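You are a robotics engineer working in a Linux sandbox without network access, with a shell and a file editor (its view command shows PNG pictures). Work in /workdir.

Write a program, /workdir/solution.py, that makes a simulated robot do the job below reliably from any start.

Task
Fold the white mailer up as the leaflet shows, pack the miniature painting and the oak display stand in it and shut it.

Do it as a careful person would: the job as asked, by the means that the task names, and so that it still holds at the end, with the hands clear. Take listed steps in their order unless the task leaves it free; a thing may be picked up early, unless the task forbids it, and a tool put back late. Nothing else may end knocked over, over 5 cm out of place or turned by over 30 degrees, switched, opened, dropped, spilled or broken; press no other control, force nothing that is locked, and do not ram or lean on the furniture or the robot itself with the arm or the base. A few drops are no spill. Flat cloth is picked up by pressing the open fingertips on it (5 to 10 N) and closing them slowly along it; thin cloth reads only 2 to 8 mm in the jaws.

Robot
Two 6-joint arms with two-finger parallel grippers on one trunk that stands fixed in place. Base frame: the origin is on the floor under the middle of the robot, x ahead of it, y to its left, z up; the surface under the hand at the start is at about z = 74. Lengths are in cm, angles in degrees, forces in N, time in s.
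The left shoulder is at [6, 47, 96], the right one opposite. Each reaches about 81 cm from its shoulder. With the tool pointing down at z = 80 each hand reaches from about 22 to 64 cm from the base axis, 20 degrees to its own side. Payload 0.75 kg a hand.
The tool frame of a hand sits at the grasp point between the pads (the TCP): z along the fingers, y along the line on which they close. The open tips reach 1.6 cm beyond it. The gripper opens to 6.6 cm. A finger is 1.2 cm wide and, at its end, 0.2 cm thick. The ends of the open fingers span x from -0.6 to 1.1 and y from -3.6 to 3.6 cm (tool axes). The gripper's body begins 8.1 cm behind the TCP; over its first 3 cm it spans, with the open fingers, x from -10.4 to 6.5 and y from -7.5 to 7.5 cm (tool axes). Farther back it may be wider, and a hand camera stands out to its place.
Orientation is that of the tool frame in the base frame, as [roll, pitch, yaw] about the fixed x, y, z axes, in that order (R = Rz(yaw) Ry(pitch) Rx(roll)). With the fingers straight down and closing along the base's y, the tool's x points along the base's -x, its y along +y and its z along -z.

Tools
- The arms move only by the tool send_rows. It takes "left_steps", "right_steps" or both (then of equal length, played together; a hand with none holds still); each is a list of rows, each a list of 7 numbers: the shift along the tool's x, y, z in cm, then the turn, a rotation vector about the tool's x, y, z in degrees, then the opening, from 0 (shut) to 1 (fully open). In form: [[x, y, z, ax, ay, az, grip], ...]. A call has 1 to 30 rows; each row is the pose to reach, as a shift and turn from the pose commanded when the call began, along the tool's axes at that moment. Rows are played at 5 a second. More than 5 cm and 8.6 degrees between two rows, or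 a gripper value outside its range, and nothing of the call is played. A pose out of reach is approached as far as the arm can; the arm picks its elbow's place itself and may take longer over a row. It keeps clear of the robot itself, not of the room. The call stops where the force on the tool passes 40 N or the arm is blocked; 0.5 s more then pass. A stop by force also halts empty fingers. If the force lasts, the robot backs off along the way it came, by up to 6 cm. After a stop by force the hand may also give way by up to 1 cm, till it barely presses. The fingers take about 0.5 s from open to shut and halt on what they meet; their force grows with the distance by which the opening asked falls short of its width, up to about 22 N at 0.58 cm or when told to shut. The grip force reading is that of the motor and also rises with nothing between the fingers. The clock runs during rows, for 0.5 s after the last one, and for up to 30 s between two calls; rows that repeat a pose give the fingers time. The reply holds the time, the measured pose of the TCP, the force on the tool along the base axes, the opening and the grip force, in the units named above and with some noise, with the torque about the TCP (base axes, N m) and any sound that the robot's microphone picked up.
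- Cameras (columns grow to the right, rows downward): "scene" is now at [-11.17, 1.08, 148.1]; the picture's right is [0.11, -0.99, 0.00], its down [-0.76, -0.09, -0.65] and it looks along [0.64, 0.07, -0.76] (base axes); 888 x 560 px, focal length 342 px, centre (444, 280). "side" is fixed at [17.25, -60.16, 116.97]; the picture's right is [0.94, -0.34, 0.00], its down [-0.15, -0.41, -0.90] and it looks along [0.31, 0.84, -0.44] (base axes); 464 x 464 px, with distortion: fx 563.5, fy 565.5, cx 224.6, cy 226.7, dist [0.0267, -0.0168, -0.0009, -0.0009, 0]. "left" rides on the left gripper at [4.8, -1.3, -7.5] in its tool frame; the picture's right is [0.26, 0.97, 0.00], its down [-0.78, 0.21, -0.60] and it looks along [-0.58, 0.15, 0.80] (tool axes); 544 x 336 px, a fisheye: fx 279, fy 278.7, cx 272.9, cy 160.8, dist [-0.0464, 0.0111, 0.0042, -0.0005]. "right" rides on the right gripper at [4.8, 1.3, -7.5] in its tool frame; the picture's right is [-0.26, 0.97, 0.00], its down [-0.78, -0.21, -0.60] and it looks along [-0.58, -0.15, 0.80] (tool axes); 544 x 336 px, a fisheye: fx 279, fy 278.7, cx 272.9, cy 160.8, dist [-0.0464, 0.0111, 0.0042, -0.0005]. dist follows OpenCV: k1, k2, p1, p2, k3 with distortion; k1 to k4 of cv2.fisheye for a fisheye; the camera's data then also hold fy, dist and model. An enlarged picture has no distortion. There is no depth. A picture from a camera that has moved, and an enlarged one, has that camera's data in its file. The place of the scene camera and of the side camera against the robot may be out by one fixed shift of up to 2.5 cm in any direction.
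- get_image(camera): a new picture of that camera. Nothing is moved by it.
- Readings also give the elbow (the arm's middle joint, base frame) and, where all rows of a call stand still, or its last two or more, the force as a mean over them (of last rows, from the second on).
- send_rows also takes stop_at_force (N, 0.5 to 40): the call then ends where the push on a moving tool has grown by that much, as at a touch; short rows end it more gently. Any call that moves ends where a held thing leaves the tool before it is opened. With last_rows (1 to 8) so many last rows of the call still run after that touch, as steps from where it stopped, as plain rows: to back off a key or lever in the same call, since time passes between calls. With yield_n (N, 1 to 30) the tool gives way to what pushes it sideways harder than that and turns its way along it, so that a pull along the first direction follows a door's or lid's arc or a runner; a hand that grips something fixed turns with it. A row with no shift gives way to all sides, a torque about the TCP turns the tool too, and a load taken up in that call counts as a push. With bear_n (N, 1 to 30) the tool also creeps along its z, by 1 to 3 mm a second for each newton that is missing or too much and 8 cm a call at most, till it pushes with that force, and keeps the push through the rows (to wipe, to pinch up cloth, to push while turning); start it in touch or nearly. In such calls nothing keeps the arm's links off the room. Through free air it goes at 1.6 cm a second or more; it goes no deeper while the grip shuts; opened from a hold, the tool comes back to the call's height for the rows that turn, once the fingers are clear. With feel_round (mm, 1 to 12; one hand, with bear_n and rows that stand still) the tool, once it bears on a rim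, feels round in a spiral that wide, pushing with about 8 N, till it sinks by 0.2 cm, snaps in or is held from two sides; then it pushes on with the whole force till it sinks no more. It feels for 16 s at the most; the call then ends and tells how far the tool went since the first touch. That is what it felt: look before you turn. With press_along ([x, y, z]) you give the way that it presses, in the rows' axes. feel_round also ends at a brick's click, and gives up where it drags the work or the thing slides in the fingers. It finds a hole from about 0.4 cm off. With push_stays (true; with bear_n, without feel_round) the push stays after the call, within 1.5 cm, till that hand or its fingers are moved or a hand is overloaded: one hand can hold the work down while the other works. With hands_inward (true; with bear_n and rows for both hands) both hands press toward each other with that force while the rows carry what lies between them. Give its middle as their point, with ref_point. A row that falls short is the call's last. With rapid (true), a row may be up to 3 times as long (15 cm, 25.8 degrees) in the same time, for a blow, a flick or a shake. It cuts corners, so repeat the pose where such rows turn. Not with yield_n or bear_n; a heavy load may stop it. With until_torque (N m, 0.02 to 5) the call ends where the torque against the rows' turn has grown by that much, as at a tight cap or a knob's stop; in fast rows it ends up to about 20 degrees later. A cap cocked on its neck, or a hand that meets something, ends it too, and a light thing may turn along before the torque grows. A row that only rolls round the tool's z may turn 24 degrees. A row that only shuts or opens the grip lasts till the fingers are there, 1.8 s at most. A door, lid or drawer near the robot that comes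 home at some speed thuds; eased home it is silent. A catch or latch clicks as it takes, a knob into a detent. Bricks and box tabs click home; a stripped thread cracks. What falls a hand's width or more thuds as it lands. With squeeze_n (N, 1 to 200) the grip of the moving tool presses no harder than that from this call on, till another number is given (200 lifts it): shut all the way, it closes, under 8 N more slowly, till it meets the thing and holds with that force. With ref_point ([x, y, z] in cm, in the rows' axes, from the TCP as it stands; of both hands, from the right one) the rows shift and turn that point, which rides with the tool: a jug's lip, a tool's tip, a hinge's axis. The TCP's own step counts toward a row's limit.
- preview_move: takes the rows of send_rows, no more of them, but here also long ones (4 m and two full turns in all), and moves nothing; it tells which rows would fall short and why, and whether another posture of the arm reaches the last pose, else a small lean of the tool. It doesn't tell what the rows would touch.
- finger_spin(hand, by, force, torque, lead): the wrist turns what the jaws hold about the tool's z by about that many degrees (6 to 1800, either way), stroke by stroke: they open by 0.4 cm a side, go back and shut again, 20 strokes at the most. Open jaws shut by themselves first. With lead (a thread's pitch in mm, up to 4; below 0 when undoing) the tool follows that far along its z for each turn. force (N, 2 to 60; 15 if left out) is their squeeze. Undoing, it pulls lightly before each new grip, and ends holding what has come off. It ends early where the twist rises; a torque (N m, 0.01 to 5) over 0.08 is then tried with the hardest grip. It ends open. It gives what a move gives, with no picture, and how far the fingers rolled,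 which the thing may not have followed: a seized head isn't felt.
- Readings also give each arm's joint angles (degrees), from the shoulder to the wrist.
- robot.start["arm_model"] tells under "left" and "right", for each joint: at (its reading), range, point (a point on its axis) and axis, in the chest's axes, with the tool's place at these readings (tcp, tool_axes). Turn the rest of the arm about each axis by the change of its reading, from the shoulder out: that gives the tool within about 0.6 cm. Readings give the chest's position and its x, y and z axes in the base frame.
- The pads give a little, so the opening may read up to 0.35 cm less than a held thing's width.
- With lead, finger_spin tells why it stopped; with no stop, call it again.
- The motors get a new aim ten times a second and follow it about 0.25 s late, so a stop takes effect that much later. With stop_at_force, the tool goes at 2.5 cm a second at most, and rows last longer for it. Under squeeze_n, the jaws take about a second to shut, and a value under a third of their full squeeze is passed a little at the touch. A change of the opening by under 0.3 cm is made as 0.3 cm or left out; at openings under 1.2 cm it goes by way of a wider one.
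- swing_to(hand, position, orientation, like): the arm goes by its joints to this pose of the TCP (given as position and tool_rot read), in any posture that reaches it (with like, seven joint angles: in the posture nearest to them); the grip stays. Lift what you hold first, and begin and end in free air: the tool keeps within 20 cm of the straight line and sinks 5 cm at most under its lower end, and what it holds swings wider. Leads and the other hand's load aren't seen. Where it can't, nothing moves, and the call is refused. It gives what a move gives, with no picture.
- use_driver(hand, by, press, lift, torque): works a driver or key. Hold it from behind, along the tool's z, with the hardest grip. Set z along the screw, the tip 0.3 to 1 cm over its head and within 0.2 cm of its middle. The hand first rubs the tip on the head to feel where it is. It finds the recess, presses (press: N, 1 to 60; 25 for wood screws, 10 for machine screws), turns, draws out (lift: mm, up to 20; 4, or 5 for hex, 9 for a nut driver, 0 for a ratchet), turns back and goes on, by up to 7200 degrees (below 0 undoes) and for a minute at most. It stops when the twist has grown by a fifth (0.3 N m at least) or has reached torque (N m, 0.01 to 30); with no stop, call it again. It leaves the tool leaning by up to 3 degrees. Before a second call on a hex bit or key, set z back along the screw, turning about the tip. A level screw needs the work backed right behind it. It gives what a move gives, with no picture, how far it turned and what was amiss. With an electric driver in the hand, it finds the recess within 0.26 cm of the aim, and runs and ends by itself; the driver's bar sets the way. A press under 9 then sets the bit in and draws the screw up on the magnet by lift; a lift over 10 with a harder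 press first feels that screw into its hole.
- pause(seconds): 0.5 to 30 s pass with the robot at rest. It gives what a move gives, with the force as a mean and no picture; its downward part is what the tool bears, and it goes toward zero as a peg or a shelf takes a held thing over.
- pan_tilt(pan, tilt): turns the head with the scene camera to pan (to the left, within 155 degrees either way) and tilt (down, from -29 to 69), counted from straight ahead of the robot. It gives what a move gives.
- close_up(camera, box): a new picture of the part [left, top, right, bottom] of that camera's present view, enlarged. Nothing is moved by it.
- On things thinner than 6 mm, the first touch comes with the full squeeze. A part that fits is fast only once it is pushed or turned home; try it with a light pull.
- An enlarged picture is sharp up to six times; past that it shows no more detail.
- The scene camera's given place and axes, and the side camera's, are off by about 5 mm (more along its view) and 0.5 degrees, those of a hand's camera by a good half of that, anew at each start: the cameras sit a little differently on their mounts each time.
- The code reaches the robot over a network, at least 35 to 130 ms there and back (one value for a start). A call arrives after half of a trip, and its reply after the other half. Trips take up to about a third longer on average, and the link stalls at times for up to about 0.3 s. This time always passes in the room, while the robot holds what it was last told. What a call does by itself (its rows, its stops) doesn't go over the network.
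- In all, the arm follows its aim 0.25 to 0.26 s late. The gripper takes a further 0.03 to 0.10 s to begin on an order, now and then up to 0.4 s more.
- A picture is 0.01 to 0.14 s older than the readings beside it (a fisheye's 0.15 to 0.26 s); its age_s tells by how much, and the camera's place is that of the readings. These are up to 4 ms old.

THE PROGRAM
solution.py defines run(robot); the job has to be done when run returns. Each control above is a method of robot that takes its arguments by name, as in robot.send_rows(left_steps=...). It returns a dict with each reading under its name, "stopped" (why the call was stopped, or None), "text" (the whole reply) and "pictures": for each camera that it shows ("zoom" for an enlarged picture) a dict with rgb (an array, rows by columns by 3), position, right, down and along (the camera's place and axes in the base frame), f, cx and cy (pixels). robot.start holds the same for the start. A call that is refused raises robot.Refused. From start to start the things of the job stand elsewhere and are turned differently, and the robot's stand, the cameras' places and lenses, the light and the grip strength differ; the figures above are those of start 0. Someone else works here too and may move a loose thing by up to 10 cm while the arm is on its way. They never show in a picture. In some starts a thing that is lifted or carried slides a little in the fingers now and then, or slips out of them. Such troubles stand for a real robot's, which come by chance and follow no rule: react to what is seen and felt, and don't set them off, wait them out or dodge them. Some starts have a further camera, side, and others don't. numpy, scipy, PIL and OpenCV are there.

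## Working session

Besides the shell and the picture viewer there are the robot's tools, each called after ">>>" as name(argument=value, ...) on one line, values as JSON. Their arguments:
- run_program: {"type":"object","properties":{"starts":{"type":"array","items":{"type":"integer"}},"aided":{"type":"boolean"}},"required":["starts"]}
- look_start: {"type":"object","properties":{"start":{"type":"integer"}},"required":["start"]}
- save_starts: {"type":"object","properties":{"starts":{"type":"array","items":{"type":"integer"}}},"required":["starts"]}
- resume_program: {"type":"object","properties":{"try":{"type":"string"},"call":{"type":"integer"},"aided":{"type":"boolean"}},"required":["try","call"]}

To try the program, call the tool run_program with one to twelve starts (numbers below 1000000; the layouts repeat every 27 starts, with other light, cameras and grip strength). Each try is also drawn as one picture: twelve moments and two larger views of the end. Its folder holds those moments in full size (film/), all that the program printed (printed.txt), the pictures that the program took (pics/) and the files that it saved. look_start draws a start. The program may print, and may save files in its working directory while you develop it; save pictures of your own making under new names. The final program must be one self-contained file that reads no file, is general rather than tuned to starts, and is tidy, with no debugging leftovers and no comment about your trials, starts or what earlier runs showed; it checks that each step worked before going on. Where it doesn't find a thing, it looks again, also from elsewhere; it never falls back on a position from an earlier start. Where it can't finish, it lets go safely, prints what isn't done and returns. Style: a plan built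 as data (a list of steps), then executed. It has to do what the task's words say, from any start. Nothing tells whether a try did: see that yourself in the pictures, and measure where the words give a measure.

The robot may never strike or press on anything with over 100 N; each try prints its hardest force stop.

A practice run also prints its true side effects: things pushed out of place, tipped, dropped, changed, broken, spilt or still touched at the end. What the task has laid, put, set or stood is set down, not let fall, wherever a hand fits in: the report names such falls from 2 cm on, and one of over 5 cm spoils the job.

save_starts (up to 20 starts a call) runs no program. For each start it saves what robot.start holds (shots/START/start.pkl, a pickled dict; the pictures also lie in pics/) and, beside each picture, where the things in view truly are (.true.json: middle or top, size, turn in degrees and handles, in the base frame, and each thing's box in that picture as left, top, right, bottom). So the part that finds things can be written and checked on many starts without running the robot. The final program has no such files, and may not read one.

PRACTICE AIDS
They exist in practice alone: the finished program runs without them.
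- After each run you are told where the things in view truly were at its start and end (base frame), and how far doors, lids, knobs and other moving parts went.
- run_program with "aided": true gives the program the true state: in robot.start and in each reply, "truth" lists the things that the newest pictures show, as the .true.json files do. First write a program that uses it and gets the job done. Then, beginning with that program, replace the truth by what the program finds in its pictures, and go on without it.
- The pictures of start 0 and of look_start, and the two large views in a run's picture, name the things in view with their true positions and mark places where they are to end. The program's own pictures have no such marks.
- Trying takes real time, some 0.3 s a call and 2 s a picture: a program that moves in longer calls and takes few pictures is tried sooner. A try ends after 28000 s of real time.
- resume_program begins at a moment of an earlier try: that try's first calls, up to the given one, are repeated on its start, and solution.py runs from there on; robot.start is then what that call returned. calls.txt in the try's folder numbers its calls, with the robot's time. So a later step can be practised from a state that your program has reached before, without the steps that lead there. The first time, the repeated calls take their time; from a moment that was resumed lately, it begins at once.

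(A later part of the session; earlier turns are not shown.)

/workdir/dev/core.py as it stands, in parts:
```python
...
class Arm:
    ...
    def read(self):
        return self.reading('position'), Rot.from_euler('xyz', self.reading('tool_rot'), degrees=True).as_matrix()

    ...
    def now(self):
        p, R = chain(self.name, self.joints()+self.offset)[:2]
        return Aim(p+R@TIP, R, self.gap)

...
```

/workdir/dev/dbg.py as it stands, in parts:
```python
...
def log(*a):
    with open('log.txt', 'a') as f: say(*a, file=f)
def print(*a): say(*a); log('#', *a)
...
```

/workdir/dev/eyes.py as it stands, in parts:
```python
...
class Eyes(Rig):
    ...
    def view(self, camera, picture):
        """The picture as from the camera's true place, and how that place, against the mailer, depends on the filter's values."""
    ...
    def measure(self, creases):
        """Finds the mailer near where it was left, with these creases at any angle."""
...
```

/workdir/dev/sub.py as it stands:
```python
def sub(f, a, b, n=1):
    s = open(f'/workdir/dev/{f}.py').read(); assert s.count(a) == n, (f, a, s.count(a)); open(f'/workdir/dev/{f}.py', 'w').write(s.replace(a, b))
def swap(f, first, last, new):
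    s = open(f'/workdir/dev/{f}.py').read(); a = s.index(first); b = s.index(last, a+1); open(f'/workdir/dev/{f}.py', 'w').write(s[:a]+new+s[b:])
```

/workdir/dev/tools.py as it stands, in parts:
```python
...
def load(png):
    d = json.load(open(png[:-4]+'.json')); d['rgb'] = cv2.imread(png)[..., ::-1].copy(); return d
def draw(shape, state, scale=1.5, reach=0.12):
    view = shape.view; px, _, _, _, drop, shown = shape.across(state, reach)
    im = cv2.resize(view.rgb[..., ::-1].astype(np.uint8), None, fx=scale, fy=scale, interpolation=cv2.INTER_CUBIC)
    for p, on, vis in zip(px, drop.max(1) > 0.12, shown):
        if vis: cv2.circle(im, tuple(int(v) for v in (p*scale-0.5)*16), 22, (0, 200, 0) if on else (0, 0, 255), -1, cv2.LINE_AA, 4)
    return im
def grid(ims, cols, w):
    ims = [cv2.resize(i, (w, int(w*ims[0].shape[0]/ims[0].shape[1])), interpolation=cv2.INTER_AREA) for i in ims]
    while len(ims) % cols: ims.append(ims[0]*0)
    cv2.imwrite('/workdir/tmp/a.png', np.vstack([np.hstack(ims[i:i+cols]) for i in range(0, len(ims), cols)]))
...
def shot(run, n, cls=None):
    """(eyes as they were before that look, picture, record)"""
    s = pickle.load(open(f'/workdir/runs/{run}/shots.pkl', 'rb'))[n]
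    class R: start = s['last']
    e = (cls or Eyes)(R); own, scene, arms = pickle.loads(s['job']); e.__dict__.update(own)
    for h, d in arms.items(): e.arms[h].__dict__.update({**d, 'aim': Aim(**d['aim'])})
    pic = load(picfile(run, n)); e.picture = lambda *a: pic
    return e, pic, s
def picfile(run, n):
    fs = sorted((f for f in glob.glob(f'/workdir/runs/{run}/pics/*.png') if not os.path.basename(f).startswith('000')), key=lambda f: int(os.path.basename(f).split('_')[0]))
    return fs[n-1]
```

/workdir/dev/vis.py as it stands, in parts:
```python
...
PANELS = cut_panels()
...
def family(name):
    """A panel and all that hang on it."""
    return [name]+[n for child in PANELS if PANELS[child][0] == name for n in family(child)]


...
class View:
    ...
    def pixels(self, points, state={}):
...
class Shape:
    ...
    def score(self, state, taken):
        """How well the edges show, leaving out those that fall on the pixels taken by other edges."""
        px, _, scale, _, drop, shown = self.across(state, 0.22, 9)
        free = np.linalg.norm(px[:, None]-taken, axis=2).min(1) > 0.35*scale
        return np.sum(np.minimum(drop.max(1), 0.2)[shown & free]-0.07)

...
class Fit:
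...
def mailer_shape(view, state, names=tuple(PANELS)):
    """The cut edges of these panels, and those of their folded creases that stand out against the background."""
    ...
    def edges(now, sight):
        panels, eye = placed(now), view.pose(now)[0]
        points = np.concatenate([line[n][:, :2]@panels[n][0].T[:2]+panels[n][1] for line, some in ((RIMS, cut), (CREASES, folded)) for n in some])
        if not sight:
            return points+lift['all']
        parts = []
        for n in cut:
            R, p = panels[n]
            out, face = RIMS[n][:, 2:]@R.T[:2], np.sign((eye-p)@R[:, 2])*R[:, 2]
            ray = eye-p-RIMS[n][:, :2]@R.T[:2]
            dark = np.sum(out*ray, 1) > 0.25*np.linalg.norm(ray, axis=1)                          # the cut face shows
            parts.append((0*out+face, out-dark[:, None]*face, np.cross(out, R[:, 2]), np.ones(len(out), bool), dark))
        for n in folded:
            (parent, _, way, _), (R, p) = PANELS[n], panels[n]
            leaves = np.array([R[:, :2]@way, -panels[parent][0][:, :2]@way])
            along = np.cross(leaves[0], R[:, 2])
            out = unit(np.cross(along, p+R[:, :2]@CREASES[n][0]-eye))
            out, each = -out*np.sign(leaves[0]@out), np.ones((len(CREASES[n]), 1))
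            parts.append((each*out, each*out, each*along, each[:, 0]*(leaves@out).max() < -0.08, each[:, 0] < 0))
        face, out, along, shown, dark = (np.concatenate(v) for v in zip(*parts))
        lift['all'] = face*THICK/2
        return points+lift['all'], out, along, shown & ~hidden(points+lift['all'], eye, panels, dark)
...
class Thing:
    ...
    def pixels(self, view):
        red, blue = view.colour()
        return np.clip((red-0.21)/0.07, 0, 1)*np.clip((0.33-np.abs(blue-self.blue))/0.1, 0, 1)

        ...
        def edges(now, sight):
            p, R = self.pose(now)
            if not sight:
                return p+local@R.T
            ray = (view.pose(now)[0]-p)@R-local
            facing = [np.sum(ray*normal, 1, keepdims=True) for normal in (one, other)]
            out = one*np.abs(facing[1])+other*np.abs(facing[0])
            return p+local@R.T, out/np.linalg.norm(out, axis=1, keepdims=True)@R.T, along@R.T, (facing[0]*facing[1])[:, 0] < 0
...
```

```bash
cd /workdir; for s in 1 3 7; do echo "-- $s"; sed -n '/== 6/,/== 7/p' runs/062_start$s/log.txt | grep -E 'fold_front:(7|9|11|13)|grip|#.*Try|!' | cut -c1-150; done; for s in 0 1 2 3 7 8 12; do grep -E 'fold_back:1[0-9]' runs/062_start$s/log.txt | grep -E ' b=1[1-4]' | cut -c1-150; done; echo; python3 - <<'E'
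import re,glob
for s in (0,1,2,3,7,8,12):
    L=open(f'/workdir/runs/062_start{s}/log.txt').read().split('\n'); step=None; first=False
    for i,l in enumerate(L):
        if l.startswith('=='): step=l.split()[1]
        if 'touched' in l: first=True
        if 'straddle:17' in l and first:
            first=False; n=next(x for x in L[i:] if 'straddle:26' in x)
            w=l.split(); m=n.split()
            print(s,step,w[3],w[5],w[6],w[7].split(',')[-1],'|',m[5],m[6],*[x for x in m if re.match(r'(f|Lin|Rin|LW)=',x)])
E
```

```text
-- 1
  ! send_rows ['stopped in row 4 (left hand): the held thing left the tool; the commanded pose is now the measured one']
  ! swing_to ['stopped (left hand): the held thing left the tool; the commanded pose is now the measured one']
263 fold_front:7 l 4.24,-5.75,2.05 m-0.2,0.1,-0.6 gap1.02 g2 F4,1,-8 box 33.8,8.4,-67 tilt7 f=68 lid=3
265 grip:2 l 4.30,-5.75,2.06 m-0.3,0.1,-0.6 gap0.21 g21 F-8,-1,1 box 33.4,8.2,-67 tilt8 b=5 f=78
271 fold_front:9 l 4.50,-4.91,2.46 m-0.5,0.3,-1.5 gap0.42 g20 F-13,-8,16 box 34.1,8.3,-66 tilt11 b=11 f=121 lid=0
291 fold_front:11 l 3.87,-6.04,1.01 m0.1,0.3,0.4 gap0.21 g19 F16,1,-0 box 33.1,8.6,-67 tilt3 b=2 f=80
292 fold_front:13 l 4.30,-5.98,2.08 m-0.3,0.2,-0.6 gap2.52 g0 F-2,-1,-9 box 33.1,8.6,-67 b=0 f=75
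-- 3
  ! send_rows ['stopped in row 4 (left hand): the held thing left the tool; the commanded pose is now the measured one']
286 fold_front:7 l 3.85,-5.67,0.98 m0.1,-0.0,0.5 gap1.06 g1 F3,0,-9 box 33.5,8.7,-67 tilt4 b=2 f=71
287 grip:2 l 3.83,-5.65,1.19 m0.2,-0.0,0.3 gap0.22 g21 F20,2,-5 box 33.2,8.6,-67 tilt5 f=81
292 fold_front:9 l 4.36,-4.87,1.95 m-0.4,0.2,-1.0 gap0.74 g20 F-20,-11,19 box 34.0,8.5,-66 tilt8 b=8 f=121
313 fold_front:11 l 3.59,-5.67,0.36 m0.4,-0.1,1.1 gap0.22 g20 F16,2,-2 box 33.0,8.9,-66 f=84
314 fold_front:13 l 3.92,-5.94,1.26 m0.1,0.2,0.2 gap2.52 g0 F7,1,-7 f=80
-- 7
  ! send_rows ['stopped in row 3 (left hand): the held thing left the tool; the commanded pose is now the measured one']
318 fold_front:7 l 3.71,-5.58,0.89 m0.3,-0.1,0.6 gap1.04 g1 F-2,0,-9 box 34.1,8.8,-68 tilt3 b=2 f=72
319 grip:2 l 4.07,-5.56,1.20 m-0.1,-0.1,0.2 gap0.2 g28 F-3,-1,-6 box 33.8,8.4,-68 tilt4 f=82
325 fold_front:9 l 4.35,-4.82,2.16 m-0.4,0.2,-1.2 gap0.31 g29 F-21,-13,23 box 34.4,8.4,-67 tilt9 b=9 f=124
345 fold_front:11 l 3.66,-5.77,0.49 m0.3,-0.0,1.0 gap0.2 g28 F13,2,-3 box 33.5,8.7,-67 f=84 LfE=-1 RfE=-1
346 fold_front:13 l 4.05,-5.71,1.14 m-0.0,-0.1,0.3 gap2.49 g0 F-2,0,-8 f=81
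498 fold_back:12 l -6.38,-1.82,6.87 m-0.4,0.1,-0.6 gap0.22 g22 F5,5,11 box 38.0,4.1,-89 b=137 LbE=-2
399 fold_back:10 l -6.81,2.69,9.35 m0.0,-0.2,-0.1 gap0.21 g21 F6,13,-4 b=111 lid=-3
406 fold_back:12 l -6.61,-1.67,6.71 m-0.2,-0.1,-0.4 gap0.21 g21 F2,6,11 box 37.2,4.1,-89 b=137 LbE=-2 lid=1
459 fold_back:12 l -6.39,-1.74,6.79 m-0.4,-0.0,-0.5 gap0.23 g21 F4,6,10 box 38.2,3.4,-90 b=137 LbE=-2
430 fold_back:12 l -6.49,-1.70,6.74 m-0.3,-0.1,-0.4 gap0.22 g21 F3,5,10 box 37.3,3.9,-89 b=137 LbE=-2
462 fold_back:12 l -6.54,-1.78,6.58 m-0.3,0.0,-0.3 gap0.2 g29 F2,4,10 box 37.2,3.9,-89 b=136 lid=2
525 fold_back:12 l -6.34,-1.93,6.85 m-0.5,0.2,-0.5 gap0.2 g24 F5,4,13 box 37.7,3.7,-89 b=138 LbE=-2 lid=1

0 3 -15.81,-0.11,0.15 gap5.76 g9 24 | gap5.34 g9 Lin=52
0 4 15.80,-0.06,0.17 gap5.41 g9 24 | gap3.81 g0
0 4 15.76,-0.01,0.23 gap5.36 g8 22 | gap3.77 g0
0 4 15.73,-0.02,0.15 gap5.53 g8 25 | gap5.41 g8 Rin=51
0 5 -8.00,17.48,0.19 gap5.22 g9 26 | gap4.73 g11 LW=40
0 6 4.01,-5.34,0.24 gap6.27 g8 12 | gap4.27 g0 f=8
0 6 4.00,-5.37,0.22 gap6.15 g8 11 | gap5.51 g8 f=60
1 3 -15.90,-0.13,0.06 gap5.55 g9 24 | gap5.4 g8 Lin=51
1 4 15.71,-0.02,0.17 gap5.88 g9 26 | gap5.4 g9 Rin=52
1 5 -8.07,17.57,0.03 gap5.04 g9 25 | gap4.68 g9 LW=40
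1 6 3.86,-5.36,0.08 gap6.0 g7 12 | gap5.55 g9 f=52
2 3 -15.53,-0.01,0.22 gap5.96 g9 28 | gap5.35 g9 Lin=53
2 4 15.51,0.00,0.27 gap5.46 g9 22 | gap5.43 g9 Rin=51
2 5 -7.91,17.52,0.09 gap5.34 g9 21 | gap4.68 g7 LW=40
2 6 4.07,-5.29,0.28 gap6.36 g9 11 | gap4.17 g0 f=14
2 6 3.98,-5.27,0.24 gap6.12 g10 19 | gap5.26 g8 f=67
3 3 -15.95,-0.11,0.06 gap5.54 g8 22 | gap5.4 g9 Lin=51
3 4 15.63,-0.05,0.22 gap5.98 g10 28 | gap5.33 g6 Rin=52
3 5 -8.08,17.57,0.05 gap5.06 g10 24 | gap4.7 g9 LW=39
3 6 3.99,-5.27,0.08 gap6.19 g10 13 | gap5.54 g9 f=52
7 3 -15.64,-0.09,0.22 gap5.82 g9 27 | gap5.43 g8 Lin=53
7 4 15.84,-0.24,0.01 gap5.46 g8 24 | gap5.38 g9 Rin=51
7 5 -7.89,17.66,0.26 gap5.18 g8 28 | gap4.7 g8 LW=40
7 6 3.84,-5.21,0.21 gap6.33 g8 15 | gap5.6 g8 f=52
8 3 -15.70,-0.07,0.22 gap5.88 g9 25 | gap5.37 g9 Lin=52
8 4 15.64,0.04,0.24 gap5.37 g9 25 | gap3.66 g0
8 4 15.67,0.01,0.25 gap5.43 g9 24 | gap5.34 g9 Rin=49
8 5 -8.05,17.57,0.25 gap5.07 g8 28 | gap4.71 g9 LW=40
8 6 3.92,-5.38,0.15 gap6.12 g6 13 | gap4.32 g0 f=2
8 6 3.85,-5.26,0.17 gap6.27 g8 9 | gap4.38 g0 f=10
8 6 3.90,-5.21,0.14 gap6.12 g10 20 | gap5.4 g9 f=64
12 3 -15.60,-0.13,0.24 gap5.88 g10 27 | gap5.35 g9 Lin=52
12 4 15.78,0.11,0.29 gap5.42 g10 25 | gap5.33 g9 Rin=52
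12 5 -7.97,17.61,0.10 gap5.2 g8 26 | gap4.7 g10 LW=40
12 6 4.02,-5.18,0.16 gap6.38 g9 11 | gap4.17 g0 f=9
12 6 3.91,-5.63,0.09 gap5.65 g7 7 | gap4.3 g0 f=14
12 6 3.89,-5.24,0.15 gap6.03 g9 20 | gap5.28 g8 f=67
```

```bash
cd /workdir; sed -n '/== 15/,$p' runs/062_start0/log.txt | grep -v -E 'aside|hold_box|free_box|withdraw' | cut -c1-200 | tail -75
```

```text
== 15 fold the tuck flap t=950
  look#86 left ok 36 0.36 err 0.13,0.24,-0.11,0.14,0.11,-0.23 at 38.03,3.98,-90.47 off 0.0,-0.4,0.5
960 grip:2 l -8.91,-2.29,3.61 m-0.1,-0.1,-0.0 gap0.87 g22 F-1,-0,6 box 38.1,4.4,-91
967 fold_tuck:6 r 11.45,5.80,20.93 m0.1,0.0,0.2 gap4.1 g0 F0,1,5 
968 fold_tuck:7 r 5.55,5.67,20.25 m0.0,0.1,-0.2 gap4.1 g0 F8,-10,4 
970 grip:2 r 5.43,5.82,20.37 m0.2,-0.0,-0.3 gap0.2 g22 F7,-12,4 
986 fold_tuck:9 r 5.44,3.39,19.15 m0.2,0.0,-0.1 gap0.2 g22 F-1,-1,-4 box 38.1,4.4,-90 tuck=50 stand 38.8,0.9,75.1,-180
986 fold_tuck:11 r 5.67,3.37,18.90 m-0.1,0.0,0.2 gap2.99 g0 F-9,11,-10 
988 fold_tuck:12 r 12.35,2.53,19.91 m0.1,-0.0,-0.1 gap2.99 g0 F-8,11,-9 
  look#87 scene ok 209 0.86 err 0.02,0.01,-0.00,0.01,0.00,-0.08 at 38.18,4.07,-90.22 off 0.1,-0.3,-0.2 f=89/90 b=91/89 lid=-2/-1 tuck=50/50
== 16 bend the right wing t=997
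1001 press_side:6 l -15.09,-1.06,9.71 m0.1,0.1,0.3 gap0.0 g17 F-0,4,6 
  look#88 left ok 54 0.36 err -0.00,0.33,0.09,-0.11,-0.19,0.36 at 38.10,3.87,-90.24 off 0.0,-0.5,-0.2 lid=-4/-1 tuck=51/50 LW=11/12 RW=0/0
1004 press_side:8 l -9.03,-0.84,7.14 m-0.0,-0.2,-0.1 gap0.0 g16 F-7,-11,6 
1005 press_side:9 l -8.99,-0.90,6.34 m-0.1,-0.1,-0.0 gap0.0 g16 F4,7,10 
1010 bend_wing:11 r 16.37,5.71,15.12 m0.0,0.1,-0.3 gap4.0 g0 F3,-13,3 
1012 bend_wing:12 r 10.91,5.87,12.47 m-0.0,-0.1,-0.1 gap4.0 g0 F6,-10,6 
1013 grip:2 r 10.85,5.85,12.45 m0.1,-0.1,-0.1 gap0.2 g22 F-7,15,-1 
1024 bend_wing:14 r 6.58,3.35,12.67 m0.2,0.1,-0.2 gap0.2 g22 F21,-10,2 RW=118
  wait 
1044 bend_wing:17 r 8.96,3.25,12.66 m0.2,0.0,-0.2 gap0.2 g22 F-14,7,-1 RW=68
1045 bend_wing:18 r 9.18,3.33,12.68 m-0.0,-0.1,-0.2 gap2.99 g0 F0,1,2 
1048 bend_wing:19 r 17.04,-2.17,30.93 m0.3,-0.0,-0.0 gap3.89 g0 F4,-12,-1 
1053 leave:2 l -16.06,-1.22,10.06 m0.0,0.2,0.2 gap0.0 g16 F6,12,-8 
  look#89 scene ok 209 0.89 err 0.02,-0.00,-0.00,0.01,0.00,-0.12 at 38.13,4.07,-90.09 off 0.1,-0.3,-0.1 f=89/90 b=92/89 lid=-3/-1 RW=68/68
== 17 bend the left wing t=1057
1061 press_side:6 r 15.10,-1.02,9.88 m-0.1,0.0,0.1 gap0.0 g16 F7,-10,4 
  look#90 right ok 89 0.49 err -0.14,0.02,0.01,-0.12,-0.06,-0.15 at 38.19,4.05,-89.97 off 0.2,-0.3,0.0 lid=-5/-1 tuck=50/50 LW=13/12 RW=69/68
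1064 press_side:8 r 8.91,-1.05,7.00 m0.1,0.0,-0.0 gap0.0 g16 F10,-9,5 
1065 press_side:9 r 9.00,-1.12,6.16 m0.1,0.1,0.1 gap0.0 g16 F-4,3,10 
1070 bend_wing:11 l -16.18,4.20,15.15 m0.0,-0.1,-0.2 gap3.96 g0 F1,-2,5 
1072 bend_wing:12 l -10.79,5.07,12.40 m-0.0,0.2,0.0 gap3.96 g0 F-6,-11,5 
1073 grip:2 l -10.82,5.16,12.34 m-0.0,0.1,0.1 gap0.2 g22 F-2,-8,-0 
1082 bend_wing:14 l -6.40,3.19,12.57 m-0.4,0.3,-0.1 gap0.2 g22 F-15,-8,2 box 37.9,4.4,-89 LW=117 lid=-2 painting 38.2,7.2,75.3,1
  wait 
1102 bend_wing:17 l -8.92,3.08,12.46 m-0.2,0.2,0.1 gap0.2 g22 F13,5,-11 box 37.9,4.4,-90 LW=68
1104 bend_wing:18 l -9.18,3.25,12.49 m0.0,0.0,0.0 gap3.01 g0 F4,3,-10 
1107 bend_wing:19 l -13.81,1.73,30.55 m-0.1,0.1,0.1 gap3.91 g0 F-4,-12,-4 
1112 leave:2 r 16.11,-1.18,10.03 m-0.1,0.2,0.3 gap0.0 g16 F-8,12,-7 
  look#91 scene ok 192 0.84 err 0.02,0.00,-0.00,0.01,0.00,-0.08 at 38.04,4.08,-89.62 off 0.1,-0.3,0.4 f=89/90 b=91/89 lid=-3/-1 LW=67/68
== 18 fold the wings in t=1116
1123 fold_wings:7 l -14.61,3.89,11.95 m-0.1,0.3,0.2 gap2.41 g0 F-0,5,5 | r 14.72,3.83,11.86 m-0.0,0.3,0.3 gap2.5 g0 F1,1,5 
1124 fold_wings:8 l -11.07,2.49,12.11 m0.1,0.1,0.1 gap4.0 g0 F-6,-11,4 | r 10.87,2.75,12.27 m0.1,-0.1,-0.1 gap4.0 g0 F8,-12,4 
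1126 fold_wings:10 l -8.51,1.86,12.28 m-0.1,-0.1,-0.1 gap4.96 g0 F-5,-7,4 | r 8.46,1.83,12.41 m0.1,-0.1,-0.2 gap4.9 g0 F9,-11,4 LW=89 lid=-0 RW=92
1128 fold_wings:10 l -6.02,2.58,12.26 m0.1,-0.1,-0.1 gap3.54 g1 F-10,-14,6 | r 6.01,2.57,12.29 m-0.1,-0.1,-0.1 gap3.55 g1 F11,-11,5 box 38.3,4.5,-90 LW=127 RW=127 painting 38.6,7.3,75.2,1 stand 39.0,1
1130 fold_wings:10 l -4.56,4.20,12.24 m-0.0,-0.1,-0.1 gap1.72 g0 F-8,-14,5 | r 4.61,4.28,12.20 m-0.0,-0.1,-0.1 gap1.56 g1 F10,-12,5 box 38.1,4.7,-91 LW=160 RW=161 painting 38.3,7.5,75.2,1 stand 38.7,1
  wait 
1150 fold_wings:16 l -14.44,6.16,14.08 m-0.1,0.3,0.1 gap6.6 g0 F5,13,-9 | r 14.48,6.18,13.83 m0.1,0.3,0.3 gap6.56 g0 F-7,12,-9 box 38.3,4.8,-90 LW=92 RW=96 painting 38.5,7.6,75.2,1
  look#92 scene ok 209 0.87 err 0.01,0.00,-0.00,0.01,-0.00,-0.06 at 38.37,4.44,-90.23 off 0.1,-0.4,-0.2 f=89/90 b=91/90 lid=0/-0 tuck=50/50 LW=92/92 RW=98/96
== 19 shut the lid t=1156
1160 press_side:6 r 15.09,1.06,10.14 m-0.1,-0.1,-0.1 gap0.0 g16 F7,-10,5 
  look#93 right ok 74 0.47 err -0.09,0.07,-0.02,-0.00,-0.53,-0.38 at 38.37,4.39,-89.89 off 0.1,-0.4,0.1 lid=-1/0 tuck=50/50 LW=92/92 RW=97/96
1163 press_side:8 r 9.04,1.00,7.03 m0.0,-0.0,-0.0 gap0.0 g16 F9,-10,4 
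1165 press_side:9 r 9.10,0.93,6.13 m-0.0,0.1,0.2 gap0.0 g16 F4,-6,12 box 38.3,4.8,-90 tilt1
1170 shut:4 l -4.44,9.07,19.14 m-0.1,0.1,-0.2 gap5.1 g0 F-10,-17,0 box 38.3,4.8,-90
1172 shut:6 l -1.60,4.30,13.87 m0.1,-0.1,0.0 gap5.13 g1 F1,8,5 b=91 lid=13 tuck=78
1175 shut:6 l -1.44,1.57,13.54 m-0.1,0.2,-0.5 gap4.32 g1 F8,12,-2 lid=29 tuck=96
1177 shut:6 l -1.24,-0.26,12.34 m-0.3,0.3,-0.5 gap3.64 g1 F6,9,-4 lid=44 tuck=112
1179 shut:6 l -1.20,-1.41,10.74 m-0.3,0.3,-0.3 gap3.52 g4 F3,-0,5 lid=57 tuck=118 stand 38.9,1.3,75.1,179
1180 shut:6 l -1.19,-1.75,10.15 m-0.3,0.3,-0.3 gap3.47 g3 F2,1,9 lid=62
1180 shut:6 l -1.21,-2.04,9.35 m-0.3,0.1,-0.4 gap3.88 g3 F5,4,8 lid=69 tuck=112
1182 shut:9 l -1.37,-1.92,8.94 m-0.1,-0.0,-0.2 gap4.23 g0 F-1,-3,-8 lid=72 tuck=102
1183 shut:9 l -1.38,-2.03,8.62 m-0.1,-0.0,-0.1 gap5.02 g0 F-2,-2,-6 lid=74
1184 shut:9 l -1.42,-2.21,8.15 m-0.1,0.1,0.0 gap6.6 g0 F-4,-2,-6 lid=78 tuck=100
1185 shut:9 l -1.51,-2.38,7.17 m0.0,-0.0,-0.1 gap6.6 g0 F2,4,8 lid=85 tuck=94
1186 shut:9 l -1.50,-2.55,6.36 m-0.0,0.1,-0.1 gap6.6 g0 F-6,-4,10 lid=91 tuck=88
1187 shut:9 l -1.39,-2.50,6.37 m-0.1,0.0,-0.1 gap6.6 g0 F-8,-7,17 
  wait 
1204 rise:2 l -1.26,-2.32,14.05 m-0.2,-0.1,-0.1 gap6.6 g0 F-3,-1,-8 
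1206 leave:2 r 15.94,0.93,10.13 m0.1,0.1,0.2 gap0.0 g16 F-7,11,-8 
  look#94 scene ok 129 0.84 err -0.01,0.01,0.00,0.00,-0.00,-0.10 at 38.43,4.43,-90.54 off 0.1,-0.4,-0.5 f=88/89 b=93/91 lid=83/91
# Try 1 to shut the lid: the lid is at 83 degrees
  look#95 scene ok 128 0.72 err 0.01,0.01,-0.00,0.00,-0.00,-0.04 at 38.43,4.43,-90.54 off 0.1,-0.4,-0.5 f=88/89 b=93/91 lid=90/91
# All done.
end x=38 y=5 yaw=-90 tilt=0 RbE=90 Rout=90 b=91 Rtop=79 Lin=100 Rin=100 RfE=90 RW=96 Ltop=80 f=89 lid=91 Lout=90 LbE=90 LW=92 LfE=90 tuck=88
```

```bash
cd /workdir; grep -E -B4 'swing_to was refused' runs/062_start7/log.txt | cut -c1-330;  sed -n '/== 19/,$p' runs/062_start7/log.txt | grep -E 'shut|wait|end|look' | cut -c1-170; grep -h -E '(painting|stand) [0-9]' runs/062_start*/log.txt | grep -v -E 'spot|park|let_go|rise|grip|pack|take:1[0-9]' | cut -c1-60,100-220 | head -20
```

```text
946 press_side:6 l -15.08,-0.98,9.82 m0.1,-0.0,0.2 gap0.0 g23 F-1,3,5 
  look#84 left ok 77 0.50 err -0.33,0.36,-0.06,-0.09,-0.73,0.40 at 37.62,4.88,-90.67 off 0.0,-0.5,-0.7 lid=-2/1 tuck=51/50 LW=12/12 RW=1/1
949 press_side:8 l -8.96,-0.96,7.12 m-0.1,-0.0,-0.1 gap0.0 g23 F-6,-10,5 
950 press_side:9 l -9.05,-1.00,6.31 m-0.0,0.0,-0.0 gap0.0 g22 F1,-2,14 
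# Try 1 to bend the right wing: swing_to was refused: it found no way there; nothing moved
== 19 shut the lid t=1117
  look#91 right ok 47 0.38 err -0.28,-0.07,0.02,0.01,0.01,-1.07 at 38.06,4.91,-88.89 off -0.0,-0.2,0.1 lid=-2/-0 tuck=49/50 LW=102/96 RW=99/97
1130 shut:4 l -4.52,8.82,18.84 m0.0,0.3,0.0 gap5.07 g0 F-7,-16,2 
1133 shut:6 l -1.52,4.28,14.26 m0.0,-0.2,-0.4 gap5.1 g0 F-0,5,7 lid=12 tuck=74
1134 shut:6 l -1.37,1.71,13.41 m-0.1,-0.0,-0.4 gap4.34 g2 F4,11,-1 lid=28 tuck=98
  ! send_rows ['stopped in row 6 (left hand): the held thing left the tool; the commanded pose is now the measured one']
1138 shut:6 l -1.30,-0.18,12.13 m-0.2,0.2,-0.3 gap3.64 g2 F5,5,-0 lid=44 tuck=113
1140 shut:6 l -1.28,-1.27,10.67 m-0.2,0.1,-0.3 gap3.47 g4 F4,5,5 lid=56 tuck=119
1141 shut:6 l -1.30,-1.64,10.10 m-0.2,0.1,-0.3 gap3.47 g4 F4,4,7 lid=61
1142 shut:6 l -1.29,-2.11,9.10 m-0.2,0.2,-0.2 gap3.78 g3 F3,2,8 lid=69 tuck=113
1144 shut:9 l -1.34,-1.91,8.68 m-0.2,-0.1,0.1 gap4.14 g0 F-0,-1,-8 lid=73 tuck=102
1145 shut:9 l -1.55,-2.02,8.29 m0.1,-0.1,0.2 gap5.01 g0 F-2,-1,-6 lid=76
1146 shut:9 l -1.40,-2.37,7.89 m-0.1,0.2,0.3 gap6.61 g0 F-3,-0,-6 lid=79 tuck=99
1147 shut:9 l -1.34,-2.59,7.00 m-0.2,0.2,0.1 gap6.61 g0 F3,4,7 lid=86 tuck=94
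1148 shut:9 l -1.31,-2.66,6.23 m-0.2,0.2,0.0 gap6.61 g0 F-6,-6,10 lid=91 tuck=88
1149 shut:9 l -1.37,-2.59,6.21 m-0.1,0.1,0.0 gap6.61 g0 F-1,-2,4 
  wait 
  look#92 scene ok 149 0.74 err 0.01,0.01,0.00,0.00,-0.00,-0.27 at 38.13,5.00,-89.89 off -0.1,-0.2,-0.9 f=89/89 b=93/91 lid=91/91
end x=38 y=5 yaw=-89 tilt=0 RbE=90 Rout=90 Rtop=80 Rin=100 RW=96 b=91 Lin=100 LfE=90 RfE=90 Ltop=80 lid=91 Lout=90 f=89 tuck=88 LbE=90 LW=96
15 begin:13 l -10.77,3.75,9.92 m0.2,-0.2,0.1 gap6.6 g0 F-4,-7.2,74.9,117 stand 42.0,-13.7,74.8,179
986 fold_tuck:9 r 5.44,3.39,19.15 m0.2,0.0,-0.1 gap0.2 g22 F 38.8,0.9,75.1,-180
1082 bend_wing:14 l -6.40,3.19,12.57 m-0.4,0.3,-0.1 gap0.2 gd=-2 painting 38.2,7.2,75.3,1
1128 fold_wings:10 l -6.02,2.58,12.26 m0.1,-0.1,-0.1 gap3.541,-0.1,-0.1 gap3.55 g1 F11,-11,5 box 38.3,4.5,-90 LW=127 RW=127 painting 38.6,7.3,75.2,1 stand 39.0,1.0,75.1,-180
1130 fold_wings:10 l -4.56,4.20,12.24 m-0.0,-0.1,-0.1 gap1.70,-0.1,-0.1 gap1.56 g1 F10,-12,5 box 38.1,4.7,-91 LW=160 RW=161 painting 38.3,7.5,75.2,1 stand 38.7,1.2,75.1,179
1150 fold_wings:16 l -14.44,6.16,14.08 m-0.1,0.3,0.1 gap6.6 .3,0.3 gap6.56 g0 F-7,12,-9 box 38.3,4.8,-90 LW=92 RW=96 painting 38.5,7.6,75.2,1
1179 shut:6 l -1.20,-1.41,10.74 m-0.3,0.3,-0.3 gap3.52 g4 F3.1,179
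15 begin:13 l -4.25,-1.87,10.07 m0.0,-0.0,-0.1 gap6.6 g0 F-148.8,74.9,-47 stand 43.7,-16.2,74.8,94
15 begin:13 l -11.41,-0.61,9.88 m0.0,-0.0,0.1 gap6.6 g0 F-3,6.6,74.9,-46 stand 26.8,-19.8,74.8,-9
15 begin:13 l 0.51,5.87,9.97 m0.1,0.2,0.0 gap6.6 g0 F-11,-4,74.9,16 stand 33.1,-24.4,74.8,71
14 begin:13 l -9.94,-2.77,10.21 m-0.0,-0.1,-0.2 gap6.6 g0 F-,41.0,74.9,-121 stand 60.1,-10.6,74.8,86
14 begin:13 l -3.22,3.71,9.96 m-0.0,0.2,0.0 gap6.6 g0 F-11,-7,74.9,76 stand 40.2,-23.5,74.8,154
15 begin:13 l -7.35,0.85,9.91 m0.0,-0.0,0.1 gap6.61 g0 F-2,-3.5,74.9,88 stand 35.8,-17.9,74.8,41
908 hold_box:6 l -9.10,-2.49,3.50 m0.1,0.1,0.1 gap0.87 g20 F
931 fold_tuck:9 r 5.55,2.88,18.78 m0.1,-0.0,0.2 gap0.2 g29 F-179
985 bend_wing:14 r 6.30,2.58,12.29 m0.5,0.5,0.1 gap0.2 g29 F179
1088 fold_wings:10 l -6.10,2.51,12.22 m0.2,-0.0,0.0 gap3.5 g0.1,0.0 gap3.47 g0 F11,-10,5 box 38.0,5.3,-89 LW=124 RW=127 painting 38.4,8.1,75.2,-179 stand 39.1,2.0,75.1,-179
1091 fold_wings:10 l -4.59,4.13,12.01 m0.0,0.0,0.1 gap1.82 g.2,0.1 gap1.54 g1 F10,-12,5 LW=157 RW=162 stand 38.9,2.0,75.1,180
  wait LW=160 painting 38.2,8.0,75.2,-179 stand 38.9,1.9,75.
1110 fold_wings:16 l -14.51,6.32,13.93 m-0.1,0.1,0.2 gap6.580.3,0.1 gap6.61 g0 F-8,12,-8 box 38.1,5.1,-89 LW=96 RW=97 painting 38.4,7.9,75.2,-179 stand 39.1,1.8,75.1,-180
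```

```bash
cd /workdir; sed -n '/== 13/,/== 15/p' runs/062_start0/log.txt | grep -E 'spot|look|pack|grip|let_go' | cut -c1-170 | tail -42; cat > tmp/v.py <<'E'
exec(open('/workdir/dev/tools.py').read())
S=pickle.load(open('/workdir/runs/062_start0/shots.pkl','rb'))
print([(k,v['camera'],v['last']['left_finger_gap'],v['last']['right_finger_gap']) for k,v in S.items() if 66<k<86 and v['camera']!='scene'])
E
python3 tmp/v.py
```

```text
== 13 pack the painting t=845
  spot#63 painting scene 41.97,48.58,-0.55 76 0.69 true 42.0,49.6,74.9,-180
  spot#64 painting left None true 42.0,49.6,74.9,-180
# Try 1 to pack the painting: the miniature painting is not where it was
  look#65 scene ok 219 0.87 err -0.01,0.00,-0.00,0.01,0.00,0.03 at 37.58,4.10,-90.08 off 0.1,-0.3,-0.1 f=89/90 b=91/89 lid=-3/-1
  spot#66 painting scene 41.94,48.55,-1.08 71 0.65 true 42.0,49.6,74.9,-180
  spot#67 painting left None true 42.0,49.6,74.9,-180
# Try 2 to pack the painting: the miniature painting is not where it was
  look#68 scene ok 218 0.87 err -0.00,0.00,-0.00,0.01,0.00,0.03 at 37.58,4.10,-90.09 off 0.1,-0.3,-0.1 f=89/90 b=91/89 lid=-3/-1
  spot#69 painting scene 41.94,48.56,-1.03 73 0.66 true 42.0,49.6,74.9,-180
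  spot#70 painting left 42.16,49.27,0.12 55 0.73 true 42.0,49.6,74.9,-180
  spot#71 painting left 42.16,49.25,-0.08 70 0.96 true 42.0,49.6,74.9,-180
883 grip:2 l -45.21,4.79,0.66 m0.0,-0.3,-0.2 gap4.93 g14 F-0,-10,0 painting 42.2,49.7,75.1,-180
891 pack:15 l -21.11,-3.98,3.78 m0.1,-0.0,0.2 gap4.93 g13 F10,9,-9 painting 33.8,25.7,78.2,0 tilt1
893 pack:17 l -13.06,-3.09,8.97 m0.1,0.1,0.0 gap4.93 g14 F-11,-8,1 painting 34.7,17.7,83.4,0 tilt1
  look#72 left NO 26 0.25 err 0.10,0.30,-0.08,0.18,-0.03,0.11 at 37.58,4.10,-90.09 off 0.1,-0.3,-0.1
  look#73 scene ok 199 0.79 err -0.00,0.00,-0.00,0.01,0.00,0.01 at 37.58,4.10,-90.10 off 0.1,-0.3,-0.1
896 pack:19 l -2.55,-2.13,8.44 m-0.0,0.1,0.1 gap4.93 g14 F-17,-9,0 painting 35.7,7.2,82.9,0
897 pack:20 l -2.50,0.69,7.57 m-0.1,-0.1,-0.1 gap4.93 g13 F-17,-12,1 box 37.9,4.4,-91 painting 38.5,7.2,82.0,0 tilt1
901 pack:23 l -2.58,0.51,0.76 m-0.0,0.0,-0.0 gap4.93 g13 F-9,-8,8 painting 38.4,7.2,75.2,0
902 let_go:2 l -2.70,0.53,0.63 m0.1,0.0,0.1 gap5.63 g0 F12,7,-3 
903 let_go:3 l -2.49,0.58,3.47 m-0.1,-0.0,0.3 gap5.63 g0 F-3,-1,-9 
  look#75 scene ok 217 0.86 err -0.00,0.00,-0.00,0.01,0.00,0.03 at 38.09,4.10,-90.69 off 0.1,-0.3,0.3 f=89/90 b=91/89 lid=-2/-1
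  spot#76 painting scene 39.30,6.97,-0.45 37 0.34 true 38.4,7.3,75.2,0
  look#77 scene ok 216 0.86 err 0.00,0.00,-0.00,0.01,0.00,0.01 at 38.09,4.10,-90.68 off 0.1,-0.3,0.3 f=89/90 b=91/89 lid=-2/-1
== 14 pack the stand t=911
  spot#78 stand scene 48.01,-25.44,-1.48 59 0.70 true 48.1,-25.0,74.8,179
  spot#79 stand right 48.11,-25.69,-0.80 48 0.70 true 48.1,-25.0,74.8,179
  spot#80 stand right 48.11,-25.74,-0.76 62 0.84 true 48.1,-25.0,74.8,179
926 grip:2 r 29.68,10.37,0.40 m0.0,-0.0,0.1 gap4.15 g13 F-8,12,0 stand 48.0,-25.4,74.9,180
930 pack:15 r 21.02,-3.84,3.70 m-0.0,-0.2,0.3 gap4.15 g13 F-10,8,-9 stand 33.8,-16.7,78.0,180
932 pack:17 r 12.96,-3.15,8.95 m0.0,0.2,0.1 gap4.15 g13 F12,-7,1 stand 34.6,-8.6,83.3,180
  look#81 right ok 37 0.34 err 0.00,0.16,0.02,-0.10,-0.07,0.25 at 38.11,4.00,-90.83 off 0.1,-0.4,0.2
934 pack:19 r 3.21,-2.11,8.52 m-0.0,0.1,-0.0 gap4.15 g13 F19,-9,1 stand 35.7,1.1,82.8,180
936 pack:20 r 3.11,0.77,7.50 m0.1,0.0,0.0 gap4.15 g12 F20,-12,-0 stand 38.6,1.1,81.8,180
939 pack:23 r 3.07,0.86,0.85 m0.1,-0.1,-0.1 gap4.15 g13 F4,-2,5 stand 38.7,1.2,75.2,179
941 let_go:2 r 3.20,0.80,0.77 m0.0,0.0,-0.0 gap4.74 g0 F-9,5,-0 
942 let_go:3 r 3.33,0.66,3.35 m-0.1,0.1,0.4 gap4.74 g0 F1,-0,-8 stand 38.7,0.9,75.1,180
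  look#83 scene ok 216 0.86 err -0.00,0.00,-0.00,0.01,0.00,0.02 at 38.09,4.10,-90.68 off 0.1,-0.3,0.3 f=89/90 b=91/89 lid=-2/-1
  spot#84 stand scene 39.56,0.55,-3.55 35 0.42 true 38.7,0.9,75.1,180
  look#85 scene ok 216 0.86 err -0.00,0.00,-0.00,0.01,0.00,0.02 at 38.10,4.10,-90.68 off 0.1,-0.3,0.3 f=89/90 b=91/89 lid=-2/-1
[(67, 'left', 6.56, 6.56), (70, 'left', 6.56, 6.56), (71, 'left', 6.56, 6.56), (72, 'left', 4.93, 6.56), (74, 'left', 4.93, 6.56), (79, 'right', 6.53, 6.56), (80, 'right', 6.53, 6.56), (81, 'right', 6.53, 4.15), (82, 'right', 6.53, 4.15)]
```

```bash
cd /workdir; cat > tmp/v.py <<'E'
exec(open('/workdir/dev/tools.py').read())
ims=[cv2.imread(picfile('062_start0',n)) for n in (72,74,81,82)]
for n in (94,):
    e,pic,s=shot('062_start0',n); e.measure(['lid']); v=e.view('scene',pic)[0]; print(e.state)
    im=draw(mailer_shape(v,e.state),e.state); ims.append(im[100:600,260:1070])
ims.append(cv2.imread(picfile('062_start0',84)))
grid(ims,3,540)
E
python3 tmp/v.py
```

```text
{'x': np.float64(38.42578897290899), 'y': np.float64(4.433283418066819), 'yaw': np.float64(-90.53680121419407), 'left inner': 100, 'right inner': 100, 'left wing': np.float64(92.15965503898958), 'front': np.float64(88.26390687127612), 'back': np.float64(93.16701853091062), 'lid': np.float64(83.03547176734517), 'right back ear': 90, 'right front ear': 90, 'left back ear': 90, 'left front ear': 90, 'left outer': np.float64(90.8301862200663), 'left top': 80, 'right outer': np.float64(90.14140869253009), 'right top': 80, 'tuck': 90, 'right wing': np.float64(96.63198529538131)}
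```

View /workdir/tmp/a.png

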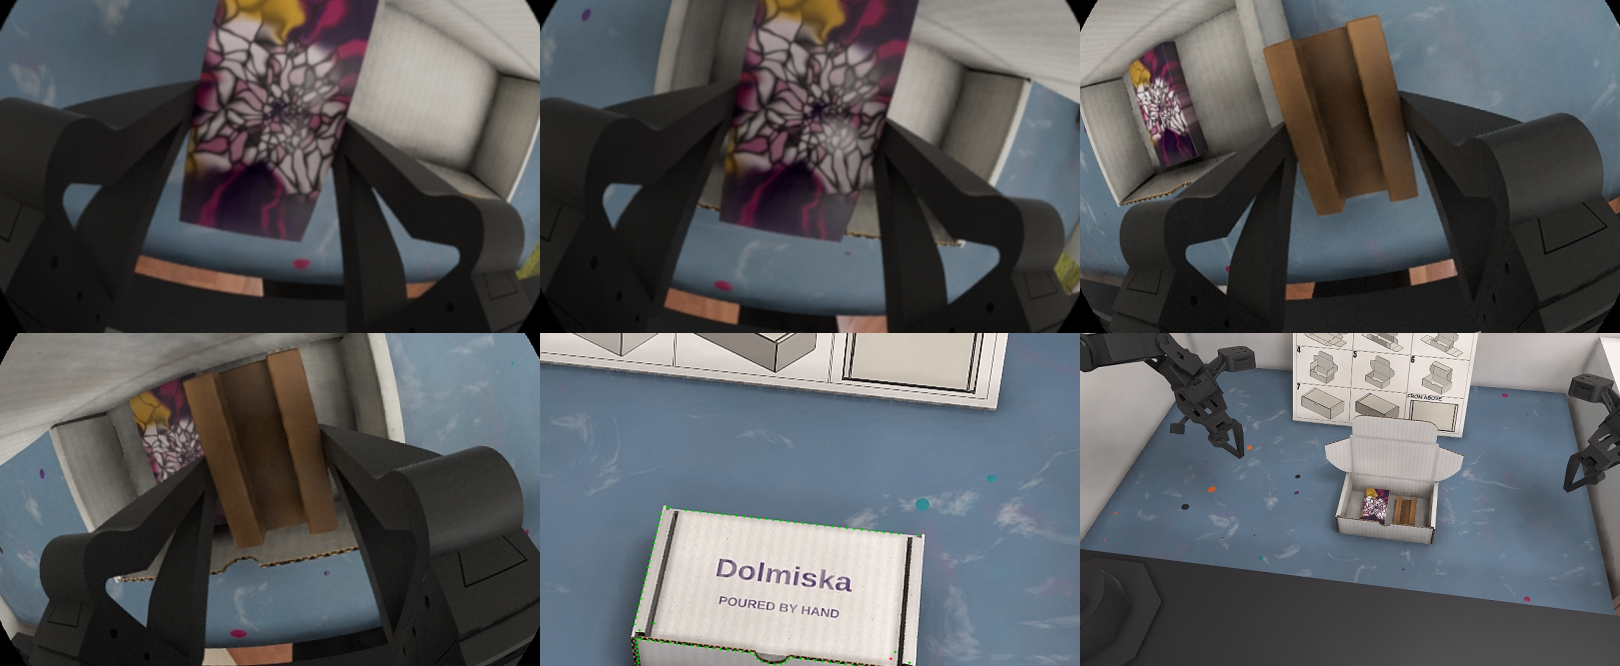

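```bash
cd /workdir
cat > tmp/e.py <<'E'
exec(open('/workdir/dev/sub.py').read())
sub('vis', """            parts.append((each*out, each*out, each*along, each[:, 0]*(leaves@out).max() < -0.08, each[:, 0] < 0))""",
"""            gap = parent == 'lid' and now.get('lid', 0) > 75                                     # the dark inside shows beside it
            parts.append((each*out, each*out, each*along, each[:, 0]*(leaves@out).max() < -0.08+gap, each[:, 0]*gap > 0))""")
E
python3 tmp/e.py; cat > tmp/v.py <<'E'
exec(open('/workdir/dev/tools.py').read())
ims=[]
for r,n in (('062_start0',94),('062_start0',95),('062_start7',92)):
    e,pic,s=shot(r,n); v=e.view('scene',pic)[0]; st=e.state
    sh=mailer_shape(v,{**st,'lid':94},family('lid')); others,*_,shown=mailer_shape(v,st,[k for k in PANELS if k not in family('lid')]).edges(st,True)
    print([round(sh.score({**st,'lid':a},v.pixels(others[shown])),1) for a in range(64,96,2)])
    e.measure(['lid']); print(e.state['lid'],e.state['back']); v=e.view('scene',pic)[0]
    im=draw(mailer_shape(v,e.state),e.state,3); u,w=(v.pixels(e.origin+[0,0,4])*3).astype(int); ims.append(im[w-330:w+330,u-520:u+520])
grid(ims[1:],2,800)
E
python3 tmp/v.py
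```

```text
[np.float32(4.8), np.float32(4.7), np.float32(4.8), np.float32(4.8), np.float32(4.7), np.float32(4.7), np.float32(5.8), np.float32(6.3), np.float32(6.8), np.float32(6.9), np.float32(6.8), np.float32(6.6), np.float32(6.4), np.float32(5.6), np.float32(7.9), np.float32(8.1)]
94.03864629200467 93.16972846073055
[np.float32(4.5), np.float32(4.5), np.float32(4.7), np.float32(4.5), np.float32(4.5), np.float32(4.5), np.float32(5.4), np.float32(5.7), np.float32(6.0), np.float32(6.7), np.float32(6.5), np.float32(6.0), np.float32(6.9), np.float32(9.1), np.float32(8.2), np.float32(8.4)]
93.3885812164279 93.16265472558085
[np.float32(4.6), np.float32(4.6), np.float32(4.6), np.float32(4.3), np.float32(4.4), np.float32(4.4), np.float32(5.6), np.float32(5.8), np.float32(5.8), np.float32(5.9), np.float32(6.2), np.float32(6.3), np.float32(6.0), np.float32(8.7), np.float32(8.1), np.float32(8.2)]
92.89731950013106 92.89515499493845
```

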